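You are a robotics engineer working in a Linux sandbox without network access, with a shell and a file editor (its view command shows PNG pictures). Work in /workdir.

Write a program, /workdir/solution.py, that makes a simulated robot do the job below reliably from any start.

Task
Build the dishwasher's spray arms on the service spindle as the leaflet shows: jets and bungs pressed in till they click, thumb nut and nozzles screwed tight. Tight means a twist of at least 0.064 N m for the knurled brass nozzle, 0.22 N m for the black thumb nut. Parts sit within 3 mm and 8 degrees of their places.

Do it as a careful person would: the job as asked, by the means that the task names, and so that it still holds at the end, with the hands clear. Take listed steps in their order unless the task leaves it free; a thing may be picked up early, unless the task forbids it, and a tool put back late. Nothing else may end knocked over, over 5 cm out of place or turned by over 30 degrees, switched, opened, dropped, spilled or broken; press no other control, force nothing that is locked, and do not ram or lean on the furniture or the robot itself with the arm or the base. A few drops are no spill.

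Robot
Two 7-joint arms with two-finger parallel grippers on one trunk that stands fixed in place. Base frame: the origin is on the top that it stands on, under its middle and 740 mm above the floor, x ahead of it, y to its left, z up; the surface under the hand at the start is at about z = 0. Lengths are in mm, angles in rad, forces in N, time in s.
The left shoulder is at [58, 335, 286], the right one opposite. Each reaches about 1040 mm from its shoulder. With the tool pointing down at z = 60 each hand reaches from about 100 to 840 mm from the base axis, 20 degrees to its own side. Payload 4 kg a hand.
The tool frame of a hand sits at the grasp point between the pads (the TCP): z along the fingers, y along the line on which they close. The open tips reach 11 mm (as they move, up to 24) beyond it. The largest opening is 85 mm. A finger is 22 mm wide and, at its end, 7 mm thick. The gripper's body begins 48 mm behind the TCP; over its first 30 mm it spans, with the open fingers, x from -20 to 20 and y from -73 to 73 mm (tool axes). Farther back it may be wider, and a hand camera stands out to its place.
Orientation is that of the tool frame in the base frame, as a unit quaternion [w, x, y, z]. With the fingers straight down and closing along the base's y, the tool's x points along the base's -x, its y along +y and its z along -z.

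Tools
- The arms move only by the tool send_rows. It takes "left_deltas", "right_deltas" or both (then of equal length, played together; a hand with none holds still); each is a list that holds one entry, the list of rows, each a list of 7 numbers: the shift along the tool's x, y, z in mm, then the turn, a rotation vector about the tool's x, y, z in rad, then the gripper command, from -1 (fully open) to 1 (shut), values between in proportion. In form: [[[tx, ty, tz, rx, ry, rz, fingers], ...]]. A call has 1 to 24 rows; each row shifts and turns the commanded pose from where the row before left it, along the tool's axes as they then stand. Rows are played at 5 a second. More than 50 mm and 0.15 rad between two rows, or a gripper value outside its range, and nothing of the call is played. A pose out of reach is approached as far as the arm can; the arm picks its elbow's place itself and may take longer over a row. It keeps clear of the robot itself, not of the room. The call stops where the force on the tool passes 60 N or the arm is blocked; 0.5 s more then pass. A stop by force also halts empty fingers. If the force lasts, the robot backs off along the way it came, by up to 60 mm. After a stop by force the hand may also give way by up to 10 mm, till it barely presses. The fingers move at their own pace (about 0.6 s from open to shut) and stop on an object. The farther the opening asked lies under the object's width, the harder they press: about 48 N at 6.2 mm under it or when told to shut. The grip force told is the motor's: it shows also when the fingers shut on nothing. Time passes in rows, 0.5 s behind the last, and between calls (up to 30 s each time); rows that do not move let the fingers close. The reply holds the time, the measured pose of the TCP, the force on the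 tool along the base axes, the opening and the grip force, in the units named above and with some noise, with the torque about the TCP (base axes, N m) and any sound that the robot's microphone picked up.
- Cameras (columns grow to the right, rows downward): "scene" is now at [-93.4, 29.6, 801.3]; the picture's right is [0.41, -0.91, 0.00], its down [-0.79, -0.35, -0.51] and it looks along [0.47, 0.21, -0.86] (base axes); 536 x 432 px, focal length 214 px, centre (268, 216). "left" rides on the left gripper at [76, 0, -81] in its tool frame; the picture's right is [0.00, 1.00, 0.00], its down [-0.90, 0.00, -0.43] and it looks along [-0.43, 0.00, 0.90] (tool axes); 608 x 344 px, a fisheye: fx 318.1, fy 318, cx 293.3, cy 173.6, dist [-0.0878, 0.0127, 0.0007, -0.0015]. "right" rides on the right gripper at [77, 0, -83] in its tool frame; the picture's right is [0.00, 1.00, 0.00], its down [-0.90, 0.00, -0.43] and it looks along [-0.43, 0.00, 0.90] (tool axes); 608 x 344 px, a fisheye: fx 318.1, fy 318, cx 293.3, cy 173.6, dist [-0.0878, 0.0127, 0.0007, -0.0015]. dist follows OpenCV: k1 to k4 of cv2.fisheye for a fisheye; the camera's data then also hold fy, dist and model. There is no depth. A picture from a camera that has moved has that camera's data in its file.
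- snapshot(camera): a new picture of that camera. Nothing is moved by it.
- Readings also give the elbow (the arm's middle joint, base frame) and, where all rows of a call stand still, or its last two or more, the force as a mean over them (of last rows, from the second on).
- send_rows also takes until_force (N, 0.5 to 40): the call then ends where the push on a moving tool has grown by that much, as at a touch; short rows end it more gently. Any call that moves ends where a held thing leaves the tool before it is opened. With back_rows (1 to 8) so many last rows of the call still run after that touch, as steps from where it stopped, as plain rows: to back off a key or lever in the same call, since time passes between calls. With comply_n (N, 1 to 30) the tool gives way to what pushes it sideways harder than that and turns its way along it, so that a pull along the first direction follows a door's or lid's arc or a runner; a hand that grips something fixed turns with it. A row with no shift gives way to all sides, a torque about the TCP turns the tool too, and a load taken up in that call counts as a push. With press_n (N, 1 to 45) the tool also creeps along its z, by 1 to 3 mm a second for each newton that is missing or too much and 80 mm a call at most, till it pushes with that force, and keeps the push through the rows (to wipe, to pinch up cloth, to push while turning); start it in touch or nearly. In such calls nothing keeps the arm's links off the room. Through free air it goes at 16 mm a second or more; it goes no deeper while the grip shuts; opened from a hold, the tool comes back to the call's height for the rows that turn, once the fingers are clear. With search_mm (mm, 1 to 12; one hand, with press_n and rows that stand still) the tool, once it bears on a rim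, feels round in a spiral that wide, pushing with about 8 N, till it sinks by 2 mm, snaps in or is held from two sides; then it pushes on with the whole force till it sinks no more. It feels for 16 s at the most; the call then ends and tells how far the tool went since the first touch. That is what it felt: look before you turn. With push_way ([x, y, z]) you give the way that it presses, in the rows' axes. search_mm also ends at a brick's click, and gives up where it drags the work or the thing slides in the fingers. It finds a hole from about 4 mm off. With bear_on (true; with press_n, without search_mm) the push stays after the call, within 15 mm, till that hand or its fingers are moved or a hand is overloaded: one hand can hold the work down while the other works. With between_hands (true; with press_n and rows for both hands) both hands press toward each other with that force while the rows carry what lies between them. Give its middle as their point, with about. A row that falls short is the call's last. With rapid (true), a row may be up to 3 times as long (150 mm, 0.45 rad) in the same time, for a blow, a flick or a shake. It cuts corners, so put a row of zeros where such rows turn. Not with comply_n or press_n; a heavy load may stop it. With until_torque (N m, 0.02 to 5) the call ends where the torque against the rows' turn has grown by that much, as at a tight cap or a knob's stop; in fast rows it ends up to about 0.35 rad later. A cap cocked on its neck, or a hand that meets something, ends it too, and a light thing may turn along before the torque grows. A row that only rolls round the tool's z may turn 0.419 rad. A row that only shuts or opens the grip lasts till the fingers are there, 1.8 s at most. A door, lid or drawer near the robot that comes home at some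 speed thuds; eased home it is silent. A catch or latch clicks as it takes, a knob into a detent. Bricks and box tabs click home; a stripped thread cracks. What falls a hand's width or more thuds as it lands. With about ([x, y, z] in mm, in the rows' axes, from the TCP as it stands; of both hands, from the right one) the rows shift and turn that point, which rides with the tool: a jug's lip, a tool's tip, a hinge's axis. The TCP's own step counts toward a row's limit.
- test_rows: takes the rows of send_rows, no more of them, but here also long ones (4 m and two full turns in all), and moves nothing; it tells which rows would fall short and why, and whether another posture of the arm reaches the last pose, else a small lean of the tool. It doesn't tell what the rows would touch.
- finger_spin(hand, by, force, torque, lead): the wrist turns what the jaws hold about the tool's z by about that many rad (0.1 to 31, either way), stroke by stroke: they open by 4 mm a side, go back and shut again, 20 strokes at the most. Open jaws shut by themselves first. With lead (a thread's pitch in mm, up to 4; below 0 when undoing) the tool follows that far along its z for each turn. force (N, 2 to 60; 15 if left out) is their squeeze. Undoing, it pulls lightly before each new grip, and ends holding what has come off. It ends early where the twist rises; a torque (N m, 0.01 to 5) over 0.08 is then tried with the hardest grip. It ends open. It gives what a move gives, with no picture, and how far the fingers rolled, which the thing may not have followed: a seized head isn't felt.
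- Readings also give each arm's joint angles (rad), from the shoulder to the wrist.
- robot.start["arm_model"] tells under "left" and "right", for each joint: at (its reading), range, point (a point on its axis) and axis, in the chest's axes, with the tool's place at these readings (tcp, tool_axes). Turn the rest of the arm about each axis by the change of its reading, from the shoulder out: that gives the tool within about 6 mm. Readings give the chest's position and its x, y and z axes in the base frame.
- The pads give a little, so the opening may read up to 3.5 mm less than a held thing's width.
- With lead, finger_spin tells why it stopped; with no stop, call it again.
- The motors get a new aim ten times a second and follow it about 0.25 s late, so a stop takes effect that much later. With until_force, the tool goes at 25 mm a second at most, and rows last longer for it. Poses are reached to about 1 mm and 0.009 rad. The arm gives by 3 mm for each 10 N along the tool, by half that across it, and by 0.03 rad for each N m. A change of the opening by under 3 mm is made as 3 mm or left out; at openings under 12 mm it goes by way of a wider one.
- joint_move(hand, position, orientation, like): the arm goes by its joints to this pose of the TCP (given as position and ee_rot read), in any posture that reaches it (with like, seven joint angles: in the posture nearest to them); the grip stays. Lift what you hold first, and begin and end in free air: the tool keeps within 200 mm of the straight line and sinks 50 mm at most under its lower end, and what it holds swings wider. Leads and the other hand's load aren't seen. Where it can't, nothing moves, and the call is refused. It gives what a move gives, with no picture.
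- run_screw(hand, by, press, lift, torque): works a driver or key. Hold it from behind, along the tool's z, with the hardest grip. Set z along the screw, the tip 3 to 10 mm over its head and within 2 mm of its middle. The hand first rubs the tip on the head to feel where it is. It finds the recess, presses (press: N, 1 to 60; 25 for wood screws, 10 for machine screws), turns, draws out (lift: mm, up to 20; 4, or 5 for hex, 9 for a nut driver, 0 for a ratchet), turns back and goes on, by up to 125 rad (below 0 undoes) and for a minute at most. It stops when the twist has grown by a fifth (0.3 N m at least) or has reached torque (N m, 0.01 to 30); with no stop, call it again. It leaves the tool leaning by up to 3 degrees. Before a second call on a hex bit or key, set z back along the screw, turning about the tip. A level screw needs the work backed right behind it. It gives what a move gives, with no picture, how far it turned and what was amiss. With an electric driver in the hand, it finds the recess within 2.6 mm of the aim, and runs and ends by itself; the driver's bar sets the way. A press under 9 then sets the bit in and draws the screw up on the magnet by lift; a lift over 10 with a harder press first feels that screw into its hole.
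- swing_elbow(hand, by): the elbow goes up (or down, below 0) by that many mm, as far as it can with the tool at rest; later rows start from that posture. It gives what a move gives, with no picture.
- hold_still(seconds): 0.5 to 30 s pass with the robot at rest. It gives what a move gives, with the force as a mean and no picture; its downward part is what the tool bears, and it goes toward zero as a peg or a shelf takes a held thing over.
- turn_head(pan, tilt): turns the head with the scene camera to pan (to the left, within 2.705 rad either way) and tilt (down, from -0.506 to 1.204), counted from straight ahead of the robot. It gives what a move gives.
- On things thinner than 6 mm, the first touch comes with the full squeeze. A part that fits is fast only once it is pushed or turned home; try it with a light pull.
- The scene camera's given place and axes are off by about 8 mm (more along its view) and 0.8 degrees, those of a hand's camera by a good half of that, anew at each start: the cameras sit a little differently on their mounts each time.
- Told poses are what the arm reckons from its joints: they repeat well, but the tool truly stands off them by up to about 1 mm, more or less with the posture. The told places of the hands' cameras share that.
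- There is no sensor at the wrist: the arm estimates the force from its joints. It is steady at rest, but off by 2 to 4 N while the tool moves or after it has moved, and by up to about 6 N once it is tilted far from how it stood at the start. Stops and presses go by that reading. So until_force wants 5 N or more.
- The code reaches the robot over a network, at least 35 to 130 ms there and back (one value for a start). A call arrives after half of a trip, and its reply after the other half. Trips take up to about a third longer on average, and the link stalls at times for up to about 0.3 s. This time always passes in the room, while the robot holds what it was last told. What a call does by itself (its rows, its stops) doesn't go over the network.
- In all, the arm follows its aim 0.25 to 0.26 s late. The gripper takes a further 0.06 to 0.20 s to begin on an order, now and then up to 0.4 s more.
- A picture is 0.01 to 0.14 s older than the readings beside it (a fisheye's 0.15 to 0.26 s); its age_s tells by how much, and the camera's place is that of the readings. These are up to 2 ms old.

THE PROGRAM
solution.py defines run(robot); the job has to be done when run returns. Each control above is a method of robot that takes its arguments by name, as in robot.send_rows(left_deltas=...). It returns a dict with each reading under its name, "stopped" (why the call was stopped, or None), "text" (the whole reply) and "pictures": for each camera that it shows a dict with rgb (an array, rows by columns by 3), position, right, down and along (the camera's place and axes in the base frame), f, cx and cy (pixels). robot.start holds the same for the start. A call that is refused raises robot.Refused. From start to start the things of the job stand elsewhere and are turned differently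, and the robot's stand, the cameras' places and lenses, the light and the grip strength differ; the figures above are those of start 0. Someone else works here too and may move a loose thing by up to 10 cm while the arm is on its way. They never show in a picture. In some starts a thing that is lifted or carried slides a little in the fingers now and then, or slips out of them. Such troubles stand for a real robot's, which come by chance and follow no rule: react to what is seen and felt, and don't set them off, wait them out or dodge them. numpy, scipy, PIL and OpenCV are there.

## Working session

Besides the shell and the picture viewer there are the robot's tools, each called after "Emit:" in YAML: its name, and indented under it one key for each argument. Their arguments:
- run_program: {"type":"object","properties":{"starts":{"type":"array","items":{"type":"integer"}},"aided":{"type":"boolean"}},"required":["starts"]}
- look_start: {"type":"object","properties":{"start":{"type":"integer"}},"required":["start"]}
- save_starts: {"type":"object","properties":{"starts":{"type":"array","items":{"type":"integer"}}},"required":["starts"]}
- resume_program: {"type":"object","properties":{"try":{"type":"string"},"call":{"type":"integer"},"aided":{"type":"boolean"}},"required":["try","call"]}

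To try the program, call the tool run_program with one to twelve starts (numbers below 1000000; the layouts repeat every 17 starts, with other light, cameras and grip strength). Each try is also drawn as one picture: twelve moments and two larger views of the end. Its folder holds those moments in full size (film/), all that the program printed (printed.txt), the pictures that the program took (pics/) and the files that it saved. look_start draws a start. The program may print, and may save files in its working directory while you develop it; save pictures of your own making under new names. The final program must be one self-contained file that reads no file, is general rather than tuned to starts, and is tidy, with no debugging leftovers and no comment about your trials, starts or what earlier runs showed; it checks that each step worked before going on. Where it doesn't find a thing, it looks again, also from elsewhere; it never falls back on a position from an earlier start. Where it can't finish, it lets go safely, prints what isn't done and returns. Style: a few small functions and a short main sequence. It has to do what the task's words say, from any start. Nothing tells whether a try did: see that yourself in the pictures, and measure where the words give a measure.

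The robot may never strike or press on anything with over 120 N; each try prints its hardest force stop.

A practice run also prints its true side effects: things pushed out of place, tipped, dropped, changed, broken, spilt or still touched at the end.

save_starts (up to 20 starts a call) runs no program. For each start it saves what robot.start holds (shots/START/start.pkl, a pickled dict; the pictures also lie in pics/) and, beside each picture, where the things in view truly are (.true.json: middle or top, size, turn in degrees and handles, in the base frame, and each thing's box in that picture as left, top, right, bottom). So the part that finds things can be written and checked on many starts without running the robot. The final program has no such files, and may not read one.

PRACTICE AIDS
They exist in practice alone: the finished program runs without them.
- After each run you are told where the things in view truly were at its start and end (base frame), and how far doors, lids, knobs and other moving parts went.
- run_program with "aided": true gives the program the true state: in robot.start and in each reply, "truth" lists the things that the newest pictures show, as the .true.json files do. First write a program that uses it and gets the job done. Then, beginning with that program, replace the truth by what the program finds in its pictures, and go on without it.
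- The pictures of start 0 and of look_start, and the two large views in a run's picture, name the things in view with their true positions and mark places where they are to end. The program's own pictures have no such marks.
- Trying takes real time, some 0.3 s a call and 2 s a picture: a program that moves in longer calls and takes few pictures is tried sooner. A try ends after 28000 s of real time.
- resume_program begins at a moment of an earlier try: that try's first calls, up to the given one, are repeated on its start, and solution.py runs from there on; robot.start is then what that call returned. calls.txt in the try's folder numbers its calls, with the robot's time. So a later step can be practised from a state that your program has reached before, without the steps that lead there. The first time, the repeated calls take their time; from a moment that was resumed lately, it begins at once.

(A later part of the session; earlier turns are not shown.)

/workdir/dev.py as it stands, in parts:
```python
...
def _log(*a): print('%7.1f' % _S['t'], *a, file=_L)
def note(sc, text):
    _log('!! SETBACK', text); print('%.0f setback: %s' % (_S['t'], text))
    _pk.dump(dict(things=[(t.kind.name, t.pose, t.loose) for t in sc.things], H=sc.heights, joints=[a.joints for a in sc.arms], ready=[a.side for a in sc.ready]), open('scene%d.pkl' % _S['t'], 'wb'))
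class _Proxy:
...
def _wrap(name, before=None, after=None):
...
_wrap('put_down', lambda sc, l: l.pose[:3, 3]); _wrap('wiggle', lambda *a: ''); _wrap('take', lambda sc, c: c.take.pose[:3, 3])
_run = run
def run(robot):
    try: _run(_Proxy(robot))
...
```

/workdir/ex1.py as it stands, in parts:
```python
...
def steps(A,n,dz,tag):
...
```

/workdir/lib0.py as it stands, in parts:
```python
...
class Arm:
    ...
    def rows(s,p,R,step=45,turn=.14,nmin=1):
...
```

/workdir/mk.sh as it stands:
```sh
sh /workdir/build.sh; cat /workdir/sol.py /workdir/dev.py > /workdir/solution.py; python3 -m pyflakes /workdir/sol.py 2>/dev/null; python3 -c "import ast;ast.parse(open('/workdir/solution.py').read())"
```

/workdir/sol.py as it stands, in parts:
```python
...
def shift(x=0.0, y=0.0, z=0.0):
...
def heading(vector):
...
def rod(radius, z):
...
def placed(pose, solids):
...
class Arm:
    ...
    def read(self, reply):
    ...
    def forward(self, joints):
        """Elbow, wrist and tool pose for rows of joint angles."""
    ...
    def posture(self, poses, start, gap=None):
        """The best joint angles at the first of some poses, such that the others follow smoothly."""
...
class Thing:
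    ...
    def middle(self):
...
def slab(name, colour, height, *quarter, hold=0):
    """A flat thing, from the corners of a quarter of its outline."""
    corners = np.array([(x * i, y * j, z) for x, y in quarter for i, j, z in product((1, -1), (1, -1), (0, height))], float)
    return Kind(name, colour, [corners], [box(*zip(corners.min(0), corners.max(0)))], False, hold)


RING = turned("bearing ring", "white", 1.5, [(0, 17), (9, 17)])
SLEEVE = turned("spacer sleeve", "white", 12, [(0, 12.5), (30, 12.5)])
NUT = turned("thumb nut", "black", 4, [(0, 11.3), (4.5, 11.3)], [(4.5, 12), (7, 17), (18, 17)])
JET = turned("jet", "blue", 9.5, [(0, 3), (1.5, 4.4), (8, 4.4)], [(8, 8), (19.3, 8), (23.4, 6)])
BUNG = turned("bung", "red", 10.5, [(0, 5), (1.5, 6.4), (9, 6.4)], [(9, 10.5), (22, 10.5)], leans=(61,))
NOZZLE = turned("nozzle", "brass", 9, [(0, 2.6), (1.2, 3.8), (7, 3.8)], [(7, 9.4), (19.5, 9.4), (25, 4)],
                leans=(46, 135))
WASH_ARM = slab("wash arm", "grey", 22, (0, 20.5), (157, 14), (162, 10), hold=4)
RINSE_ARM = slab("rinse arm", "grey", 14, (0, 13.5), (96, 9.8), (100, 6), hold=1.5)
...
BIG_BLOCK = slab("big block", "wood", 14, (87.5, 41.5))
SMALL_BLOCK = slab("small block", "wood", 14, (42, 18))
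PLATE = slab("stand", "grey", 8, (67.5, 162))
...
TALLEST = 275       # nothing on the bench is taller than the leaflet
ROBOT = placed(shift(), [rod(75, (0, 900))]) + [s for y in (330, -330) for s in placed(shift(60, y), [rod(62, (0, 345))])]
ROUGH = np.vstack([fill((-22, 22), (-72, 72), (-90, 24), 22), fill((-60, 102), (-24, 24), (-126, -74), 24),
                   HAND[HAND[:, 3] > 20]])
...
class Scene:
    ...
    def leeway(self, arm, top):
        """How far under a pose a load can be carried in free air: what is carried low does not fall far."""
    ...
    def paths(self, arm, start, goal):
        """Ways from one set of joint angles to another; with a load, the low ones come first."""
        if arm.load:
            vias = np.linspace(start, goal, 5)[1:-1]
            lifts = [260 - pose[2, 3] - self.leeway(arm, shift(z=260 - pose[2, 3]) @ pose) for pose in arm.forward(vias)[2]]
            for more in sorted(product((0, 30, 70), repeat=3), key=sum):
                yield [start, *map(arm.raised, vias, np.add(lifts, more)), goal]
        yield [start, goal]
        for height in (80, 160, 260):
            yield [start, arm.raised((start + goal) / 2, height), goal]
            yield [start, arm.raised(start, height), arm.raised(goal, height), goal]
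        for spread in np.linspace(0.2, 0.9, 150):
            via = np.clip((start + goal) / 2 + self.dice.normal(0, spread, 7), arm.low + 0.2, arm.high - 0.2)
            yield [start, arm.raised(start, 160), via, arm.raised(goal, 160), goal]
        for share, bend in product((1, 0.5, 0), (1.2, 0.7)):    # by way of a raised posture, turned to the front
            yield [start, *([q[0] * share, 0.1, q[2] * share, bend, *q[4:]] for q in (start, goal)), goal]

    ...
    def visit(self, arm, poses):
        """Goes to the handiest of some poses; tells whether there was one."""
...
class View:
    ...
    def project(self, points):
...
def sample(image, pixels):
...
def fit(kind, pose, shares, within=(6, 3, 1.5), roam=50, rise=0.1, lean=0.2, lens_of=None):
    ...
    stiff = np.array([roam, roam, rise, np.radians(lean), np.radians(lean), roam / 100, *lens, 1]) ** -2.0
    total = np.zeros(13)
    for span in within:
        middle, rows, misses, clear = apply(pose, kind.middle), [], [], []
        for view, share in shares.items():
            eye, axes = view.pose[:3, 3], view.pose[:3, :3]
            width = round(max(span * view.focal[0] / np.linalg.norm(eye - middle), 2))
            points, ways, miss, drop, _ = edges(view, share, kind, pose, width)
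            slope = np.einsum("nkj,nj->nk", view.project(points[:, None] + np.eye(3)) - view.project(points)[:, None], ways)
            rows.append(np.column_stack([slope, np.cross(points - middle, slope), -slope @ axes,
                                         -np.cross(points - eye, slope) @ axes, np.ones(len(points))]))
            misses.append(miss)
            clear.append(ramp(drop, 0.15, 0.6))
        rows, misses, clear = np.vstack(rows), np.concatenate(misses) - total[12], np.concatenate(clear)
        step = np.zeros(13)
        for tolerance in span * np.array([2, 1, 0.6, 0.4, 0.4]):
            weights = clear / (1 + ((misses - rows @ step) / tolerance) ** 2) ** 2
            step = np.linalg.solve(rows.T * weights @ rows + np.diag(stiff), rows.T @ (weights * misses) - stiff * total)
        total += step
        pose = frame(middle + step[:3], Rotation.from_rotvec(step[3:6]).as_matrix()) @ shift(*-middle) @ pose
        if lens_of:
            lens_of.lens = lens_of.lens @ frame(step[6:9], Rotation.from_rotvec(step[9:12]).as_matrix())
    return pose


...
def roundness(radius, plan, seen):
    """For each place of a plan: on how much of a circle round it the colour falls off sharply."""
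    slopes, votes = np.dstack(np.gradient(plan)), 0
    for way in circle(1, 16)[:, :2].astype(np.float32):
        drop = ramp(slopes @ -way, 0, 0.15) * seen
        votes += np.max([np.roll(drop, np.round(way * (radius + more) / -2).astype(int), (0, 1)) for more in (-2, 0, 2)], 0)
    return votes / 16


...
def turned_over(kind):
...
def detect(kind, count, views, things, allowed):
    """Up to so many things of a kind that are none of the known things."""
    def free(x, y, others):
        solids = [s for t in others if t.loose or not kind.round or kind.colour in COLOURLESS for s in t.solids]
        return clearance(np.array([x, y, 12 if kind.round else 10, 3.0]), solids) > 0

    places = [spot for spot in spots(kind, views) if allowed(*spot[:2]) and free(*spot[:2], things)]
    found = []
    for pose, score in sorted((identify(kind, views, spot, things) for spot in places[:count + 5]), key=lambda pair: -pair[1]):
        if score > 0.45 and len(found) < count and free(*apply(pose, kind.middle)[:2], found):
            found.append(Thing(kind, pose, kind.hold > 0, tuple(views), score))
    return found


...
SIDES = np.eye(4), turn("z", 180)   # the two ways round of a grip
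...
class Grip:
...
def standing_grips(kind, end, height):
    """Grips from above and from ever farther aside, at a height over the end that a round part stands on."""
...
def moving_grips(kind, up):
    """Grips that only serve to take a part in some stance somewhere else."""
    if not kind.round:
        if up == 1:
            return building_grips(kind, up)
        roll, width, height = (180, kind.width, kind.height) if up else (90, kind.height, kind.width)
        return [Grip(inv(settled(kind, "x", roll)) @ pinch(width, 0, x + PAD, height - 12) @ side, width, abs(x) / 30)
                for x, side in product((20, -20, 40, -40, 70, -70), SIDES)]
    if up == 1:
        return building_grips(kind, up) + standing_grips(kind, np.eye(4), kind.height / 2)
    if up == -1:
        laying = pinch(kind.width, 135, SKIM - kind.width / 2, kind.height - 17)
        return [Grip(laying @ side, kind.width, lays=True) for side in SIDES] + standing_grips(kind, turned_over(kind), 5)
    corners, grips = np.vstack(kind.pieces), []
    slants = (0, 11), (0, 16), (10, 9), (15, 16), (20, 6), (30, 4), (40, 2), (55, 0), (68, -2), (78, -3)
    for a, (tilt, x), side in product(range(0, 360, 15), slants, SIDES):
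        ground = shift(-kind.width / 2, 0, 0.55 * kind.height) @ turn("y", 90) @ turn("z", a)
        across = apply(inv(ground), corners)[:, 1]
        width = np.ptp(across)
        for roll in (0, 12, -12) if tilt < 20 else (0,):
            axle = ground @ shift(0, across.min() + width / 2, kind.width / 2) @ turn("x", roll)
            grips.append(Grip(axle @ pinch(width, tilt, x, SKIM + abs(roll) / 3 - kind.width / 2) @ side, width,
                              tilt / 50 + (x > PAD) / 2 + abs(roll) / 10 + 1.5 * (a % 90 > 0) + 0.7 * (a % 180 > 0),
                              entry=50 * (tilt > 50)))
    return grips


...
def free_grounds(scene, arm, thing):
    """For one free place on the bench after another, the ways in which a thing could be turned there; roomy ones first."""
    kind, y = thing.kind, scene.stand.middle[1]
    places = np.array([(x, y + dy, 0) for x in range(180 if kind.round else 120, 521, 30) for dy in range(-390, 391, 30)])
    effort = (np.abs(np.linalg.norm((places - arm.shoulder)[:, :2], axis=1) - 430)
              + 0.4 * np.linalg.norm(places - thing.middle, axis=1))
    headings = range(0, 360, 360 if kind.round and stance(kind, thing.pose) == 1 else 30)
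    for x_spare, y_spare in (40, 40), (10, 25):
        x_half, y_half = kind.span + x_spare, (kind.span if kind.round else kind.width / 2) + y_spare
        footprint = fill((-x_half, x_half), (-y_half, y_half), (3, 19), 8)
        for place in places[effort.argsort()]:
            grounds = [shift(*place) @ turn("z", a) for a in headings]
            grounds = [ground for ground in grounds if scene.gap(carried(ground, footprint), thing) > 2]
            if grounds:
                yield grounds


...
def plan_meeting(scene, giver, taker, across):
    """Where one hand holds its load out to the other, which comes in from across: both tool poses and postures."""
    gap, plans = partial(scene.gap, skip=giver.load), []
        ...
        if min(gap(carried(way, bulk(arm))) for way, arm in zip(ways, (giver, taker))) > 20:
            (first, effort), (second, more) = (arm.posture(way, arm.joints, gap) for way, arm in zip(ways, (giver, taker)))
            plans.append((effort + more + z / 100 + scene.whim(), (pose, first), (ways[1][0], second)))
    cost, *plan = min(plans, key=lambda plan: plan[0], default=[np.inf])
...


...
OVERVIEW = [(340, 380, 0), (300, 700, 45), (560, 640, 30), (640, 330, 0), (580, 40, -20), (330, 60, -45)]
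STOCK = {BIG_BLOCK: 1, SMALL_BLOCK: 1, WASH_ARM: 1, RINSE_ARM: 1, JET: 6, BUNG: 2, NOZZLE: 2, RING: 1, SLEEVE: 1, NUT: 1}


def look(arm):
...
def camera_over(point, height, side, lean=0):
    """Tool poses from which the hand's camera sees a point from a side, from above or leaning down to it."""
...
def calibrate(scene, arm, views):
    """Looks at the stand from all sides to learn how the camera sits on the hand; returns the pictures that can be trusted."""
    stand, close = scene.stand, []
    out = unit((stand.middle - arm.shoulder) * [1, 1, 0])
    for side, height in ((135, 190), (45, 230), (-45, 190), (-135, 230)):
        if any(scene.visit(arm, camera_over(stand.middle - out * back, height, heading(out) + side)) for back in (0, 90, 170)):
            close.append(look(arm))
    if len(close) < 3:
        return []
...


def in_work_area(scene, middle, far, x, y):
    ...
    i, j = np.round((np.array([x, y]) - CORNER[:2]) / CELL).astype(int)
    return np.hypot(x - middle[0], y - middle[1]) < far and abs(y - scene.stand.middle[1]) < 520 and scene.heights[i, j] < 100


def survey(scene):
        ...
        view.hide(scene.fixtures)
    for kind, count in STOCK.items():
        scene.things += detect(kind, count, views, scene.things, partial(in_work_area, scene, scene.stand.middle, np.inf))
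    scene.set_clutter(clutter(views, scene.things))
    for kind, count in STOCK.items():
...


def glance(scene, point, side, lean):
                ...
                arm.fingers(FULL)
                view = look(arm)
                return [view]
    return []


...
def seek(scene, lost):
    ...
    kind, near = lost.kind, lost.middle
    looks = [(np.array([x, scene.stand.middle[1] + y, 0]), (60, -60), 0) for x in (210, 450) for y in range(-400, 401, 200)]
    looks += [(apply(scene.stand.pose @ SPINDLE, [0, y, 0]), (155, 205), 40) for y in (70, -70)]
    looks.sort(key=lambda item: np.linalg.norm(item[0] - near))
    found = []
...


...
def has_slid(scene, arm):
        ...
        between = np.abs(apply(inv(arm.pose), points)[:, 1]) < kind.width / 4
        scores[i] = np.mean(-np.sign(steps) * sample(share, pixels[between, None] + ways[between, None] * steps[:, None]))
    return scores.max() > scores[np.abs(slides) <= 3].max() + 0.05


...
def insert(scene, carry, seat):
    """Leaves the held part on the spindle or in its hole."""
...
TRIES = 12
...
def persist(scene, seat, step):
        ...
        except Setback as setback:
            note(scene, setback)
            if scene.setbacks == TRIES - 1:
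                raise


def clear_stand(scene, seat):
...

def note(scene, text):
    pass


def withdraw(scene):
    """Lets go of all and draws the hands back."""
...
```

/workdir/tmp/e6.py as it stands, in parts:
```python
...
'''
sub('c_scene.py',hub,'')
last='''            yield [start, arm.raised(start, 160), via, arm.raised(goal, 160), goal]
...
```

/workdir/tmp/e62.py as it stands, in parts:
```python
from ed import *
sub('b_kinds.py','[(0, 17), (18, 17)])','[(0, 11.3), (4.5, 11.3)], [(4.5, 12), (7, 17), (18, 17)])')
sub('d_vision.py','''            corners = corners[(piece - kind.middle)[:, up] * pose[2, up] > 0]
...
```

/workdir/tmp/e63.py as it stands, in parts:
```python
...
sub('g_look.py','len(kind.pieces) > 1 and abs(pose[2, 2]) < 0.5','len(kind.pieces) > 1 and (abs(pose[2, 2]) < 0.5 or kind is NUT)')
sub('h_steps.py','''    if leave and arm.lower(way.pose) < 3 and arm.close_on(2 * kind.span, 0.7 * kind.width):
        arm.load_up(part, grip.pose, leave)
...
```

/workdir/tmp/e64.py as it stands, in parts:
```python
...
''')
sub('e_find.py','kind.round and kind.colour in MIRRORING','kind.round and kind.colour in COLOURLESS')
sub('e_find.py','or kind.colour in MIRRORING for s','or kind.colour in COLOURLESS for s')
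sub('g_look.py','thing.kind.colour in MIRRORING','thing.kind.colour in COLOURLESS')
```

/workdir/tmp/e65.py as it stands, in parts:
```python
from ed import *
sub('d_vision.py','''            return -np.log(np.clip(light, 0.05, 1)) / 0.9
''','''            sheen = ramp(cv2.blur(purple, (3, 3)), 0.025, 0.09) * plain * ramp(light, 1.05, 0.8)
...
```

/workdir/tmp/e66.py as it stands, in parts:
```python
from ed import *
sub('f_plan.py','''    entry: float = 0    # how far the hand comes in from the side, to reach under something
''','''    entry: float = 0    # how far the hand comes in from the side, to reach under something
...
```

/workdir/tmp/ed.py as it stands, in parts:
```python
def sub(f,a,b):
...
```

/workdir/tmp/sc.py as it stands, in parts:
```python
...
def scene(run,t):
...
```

```bash
cd /workdir/tmp && cat > tidy1.py <<'E'
from ed import *
sub('b_kinds.py', '''    corners = np.array([(x * i, y * j, z) for x, y in quarter for i, j, z in product((1, -1), (1, -1), (0, height))], float)
''', '''    corners = np.array([(x * i, y * j, z) for (x, y), i, j, z in product(quarter, (1, -1), (1, -1), (0, height))], float)
'''.replace('''corners = np.array([(x * i, y * j, z) for (x, y), i, j, z in product(quarter, (1, -1), (1, -1), (0, height))], float)''',
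 '''mirrored = product(quarter, (1.0, -1.0), (1.0, -1.0), (0, height))
    corners = np.array([(x * i, y * j, z) for (x, y), i, j, z in mirrored])'''))
sub('c_scene.py', '''ROBOT = placed(shift(), [rod(75, (0, 900))]) + [s for y in (330, -330) for s in placed(shift(60, y), [rod(62, (0, 345))])]
''', '''ROBOT = [rod(75, (0, 900))] + [s for y in (330, -330) for s in placed(shift(60, y), [rod(62, (0, 345))])]
''')
sub('c_scene.py', '''            lifts = [260 - pose[2, 3] - self.leeway(arm, shift(z=260 - pose[2, 3]) @ pose) for pose in arm.forward(vias)[2]]
''', '''            lifts = [260 - pose[2, 3] - self.leeway(arm, shift(z=260 - pose[2, 3]) @ pose)
                     for pose in arm.forward(vias)[2]]
''')
sub('d_vision.py', '''            slope = np.einsum("nkj,nj->nk", view.project(points[:, None] + np.eye(3)) - view.project(points)[:, None], ways)
''', '''            moves = view.project(points[:, None] + np.eye(3)) - view.project(points)[:, None]
            slope = np.einsum("nkj,nj->nk", moves, ways)
''')
sub('d_vision.py', '''            step = np.linalg.solve(rows.T * weights @ rows + np.diag(stiff), rows.T @ (weights * misses) - stiff * total)
''', '''            pull = rows.T @ (weights * misses) - stiff * total
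            step = np.linalg.solve(rows.T * weights @ rows + np.diag(stiff), pull)
''')
sub('e_find.py', '''        votes += np.max([np.roll(drop, np.round(way * (radius + more) / -2).astype(int), (0, 1)) for more in (-2, 0, 2)], 0)
''', '''        steps = [np.round(way * (radius + more) / -2).astype(int) for more in (-2, 0, 2)]
        votes += np.max([np.roll(drop, step, (0, 1)) for step in steps], 0)
''')
sub('e_find.py', '''    found = []
    for pose, score in sorted((identify(kind, views, spot, things) for spot in places[:count + 5]), key=lambda pair: -pair[1]):
''', '''    candidates, found = [identify(kind, views, spot, things) for spot in places[:count + 5]], []
    for pose, score in sorted(candidates, key=lambda pair: -pair[1]):
''')
sub('f_plan.py', '''        return [Grip(laying @ side, kind.width, lays=True) for side in SIDES] + standing_grips(kind, turned_over(kind), 5)
''', '''        grips = [Grip(laying @ side, kind.width, lays=True) for side in SIDES]
        return grips + standing_grips(kind, turned_over(kind), 5)
''')
sub('f_plan.py', '''    """For one free place on the bench after another, the ways in which a thing could be turned there; roomy ones first."""
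''', '''    """For each free place on the bench, roomy ones first, the ways in which a thing could be turned there."""
''')
sub('f_plan.py', '''    places = np.array([(x, y + dy, 0) for x in range(180 if kind.round else 120, 521, 30) for dy in range(-390, 391, 30)])
''', '''    places = np.array(list(product(range(180 if kind.round else 120, 521, 30), y + np.arange(-390, 391, 30), [0])))
''')
sub('f_plan.py', '''            (first, effort), (second, more) = (arm.posture(way, arm.joints, gap) for way, arm in zip(ways, (giver, taker)))
''', '''            first, effort = giver.posture(ways[0], giver.joints, gap)
            second, more = taker.posture(ways[1], taker.joints, gap)
''')
sub('g_look.py', '''STOCK = {BIG_BLOCK: 1, SMALL_BLOCK: 1, WASH_ARM: 1, RINSE_ARM: 1, JET: 6, BUNG: 2, NOZZLE: 2, RING: 1, SLEEVE: 1, NUT: 1}
''', '''STOCK = {BIG_BLOCK: 1, SMALL_BLOCK: 1, WASH_ARM: 1, RINSE_ARM: 1,
         JET: 6, BUNG: 2, NOZZLE: 2, RING: 1, SLEEVE: 1, NUT: 1}
''')
sub('g_look.py', '''    """Looks at the stand from all sides to learn how the camera sits on the hand; returns the pictures that can be trusted."""
''', '''    """Learns how the camera sits on the hand from the stand's outline; returns the pictures that can be trusted."""
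''')
sub('g_look.py', '''        if any(scene.visit(arm, camera_over(stand.middle - out * back, height, heading(out) + side)) for back in (0, 90, 170)):
''', '''        if any(scene.visit(arm, camera_over(stand.middle - out * back, height, heading(out) + side))
               for back in (0, 90, 170)):
''')
sub('g_look.py', '''    return np.hypot(x - middle[0], y - middle[1]) < far and abs(y - scene.stand.middle[1]) < 520 and scene.heights[i, j] < 100
''', '''    near = np.hypot(x - middle[0], y - middle[1]) < far
    return near and abs(y - scene.stand.middle[1]) < 520 and scene.heights[i, j] < 100
''')
sub('g_look.py', '''    for kind, count in STOCK.items():
        scene.things += detect(kind, count, views, scene.things, partial(in_work_area, scene, scene.stand.middle, np.inf))
''', '''    anywhere = partial(in_work_area, scene, scene.stand.middle, np.inf)
    for kind, count in STOCK.items():
        scene.things += detect(kind, count, views, scene.things, anywhere)
''')
sub('g_look.py', '''    looks = [(np.array([x, scene.stand.middle[1] + y, 0]), (60, -60), 0) for x in (210, 450) for y in range(-400, 401, 200)]
''', '''    looks = [(np.array([x, scene.stand.middle[1] + y, 0]), (60, -60), 0)
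             for x, y in product((210, 450), range(-400, 401, 200))]
''')
sub('g_look.py', '''        scores[i] = np.mean(-np.sign(steps) * sample(share, pixels[between, None] + ways[between, None] * steps[:, None]))
''', '''        lines = pixels[between, None] + ways[between, None] * steps[:, None]
        scores[i] = np.mean(-np.sign(steps) * sample(share, lines))
''')
sub('g_look.py', '''                view = look(arm)
                return [view]
''', '''                return [look(arm)]
''')
sub('h_steps.py', '''            note(scene, setback)
            if scene.setbacks == TRIES - 1:
                raise
''', '''            if scene.setbacks == TRIES - 1:
                raise
            print(f"Trying again, as {setback}.")
''')
sub('h_steps.py', '''def note(scene, text):
    pass


''', '')
s = open('/workdir/src/b_arm.py').read().rstrip('\n') + '\n'
open('/workdir/src/b_arm.py', 'w').write(s)
s = open('/workdir/dev.py').read()
s = s.replace('''def note(sc, text):
    _log('!! SETBACK', text); print('%.0f setback: %s' % (_S['t'], text))
''', '''_print = print
def print(text, *more):
    _print('%.0f' % _S['t'], text, *more)
    if not text.startswith(('Trying', 'Stopped')): return
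    sc = _S['scene']; _log('!! SETBACK', text)
''').replace("_run = run\n", "_wrap('survey', lambda sc: _S.update(scene=sc))\n_run = run\n")
open('/workdir/dev.py', 'w').write(s)
E
python3 tidy1.py && cd .. && sh mk.sh && awk 'length > 120 {print FILENAME":"FNR": "length}' sol.py; python3 - <<'E'
import re
s=open('/workdir/sol.py').read()
print('triple blank', len(re.findall(r'\n\n\n\n',s)), 'lines', s.count('\n'))
E
sh -c 'cat tmp/src_043/[a-z]_*.py > tmp/sol043.py'; cd tmp; python3 - <<'E'
import sys; sys.path.insert(0,'/workdir')
import sol, sol043, numpy as np
for k in 'WASH_ARM RINSE_ARM BIG_BLOCK SMALL_BLOCK PLATE'.split():
    print(k, np.array_equal(getattr(sol,k).pieces[0], getattr(sol043,k).pieces[0]), getattr(sol,k).pieces[0].dtype)
print(all(np.allclose(a[0],b[0]) and np.allclose(a[1],b[1]) and a[2]==b[2] for a,b in zip(sol.ROBOT,sol043.ROBOT)))
E
cat v1.py | head -30; tail -8 ../dev.py
```

```text
triple blank 0 lines 1772
WASH_ARM True float64
RINSE_ARM True float64
BIG_BLOCK True float64
SMALL_BLOCK True float64
PLATE True float64
True
# survey detection on the pictures of whole runs, against the truth told at the start
import sys,re; sys.path.insert(0,'/workdir')
from vw import *
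import json
for run in sys.argv[1:]:
    L=open(f'runs/{run}/log.txt').read(); t=float(re.search(r'([\d.]+) survey ->',L)[1]); V=views(run,0,t)
    old=re.findall(r'^      (\D+) \[(.*?)\] tilt (\d+) hd (\S+)',L,re.M)
    sc=Scene([]); find_stand(sc,V); sc.set_clutter(clutter(V,sc.things))
    for v in V: v.hide(sc.fixtures)
    t0=time.time()
    for kind,count in STOCK.items(): sc.things+=detect(kind,count,V,sc.things,partial(in_work_area,sc,sc.stand.middle,np.inf))
    out=[]
    for n,p,tl,hd in old:
        p=np.array(p.split(),float); c=min((x for x in sc.things if x.kind.name==n),key=lambda x:np.linalg.norm(x.middle-p),default=None)
        if c is None: out.append(f'{n} MISSING'); continue
        h=heading(-c.pose[:3,2]); d=np.linalg.norm(c.middle-p); dh=abs((h-float(hd)+180)%360-180)*(c.kind.round and int(tl)>45)
        if d>1.2 or dh>8: out.append('%s %s d %.1f hd %s->%.0f'%(n,p,d,hd,h))
    print(run,len(old),len(sc.things),out,'%.0fs'%(time.time()-t0))
for _n in ('press_home', 'screw_tight', 'fit_part', 'clear_seat'): _wrap(_n, lambda sc, s: (s.kind.name, s.x, s.y))
_wrap('put_down', lambda sc, l: l.pose[:3, 3]); _wrap('wiggle', lambda *a: ''); _wrap('take', lambda sc, c: c.take.pose[:3, 3])
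_wrap('survey', lambda sc: _S.update(scene=sc))
_run = run
def run(robot):
    try: _run(_Proxy(robot))
    except Exception: _log(_tb.format_exc()); raise
    finally: _pk.dump(_S['views'], open('views.pkl', 'wb')); print('time %.0f, cpu %.0f' % (_S['t'], time.process_time()))
```

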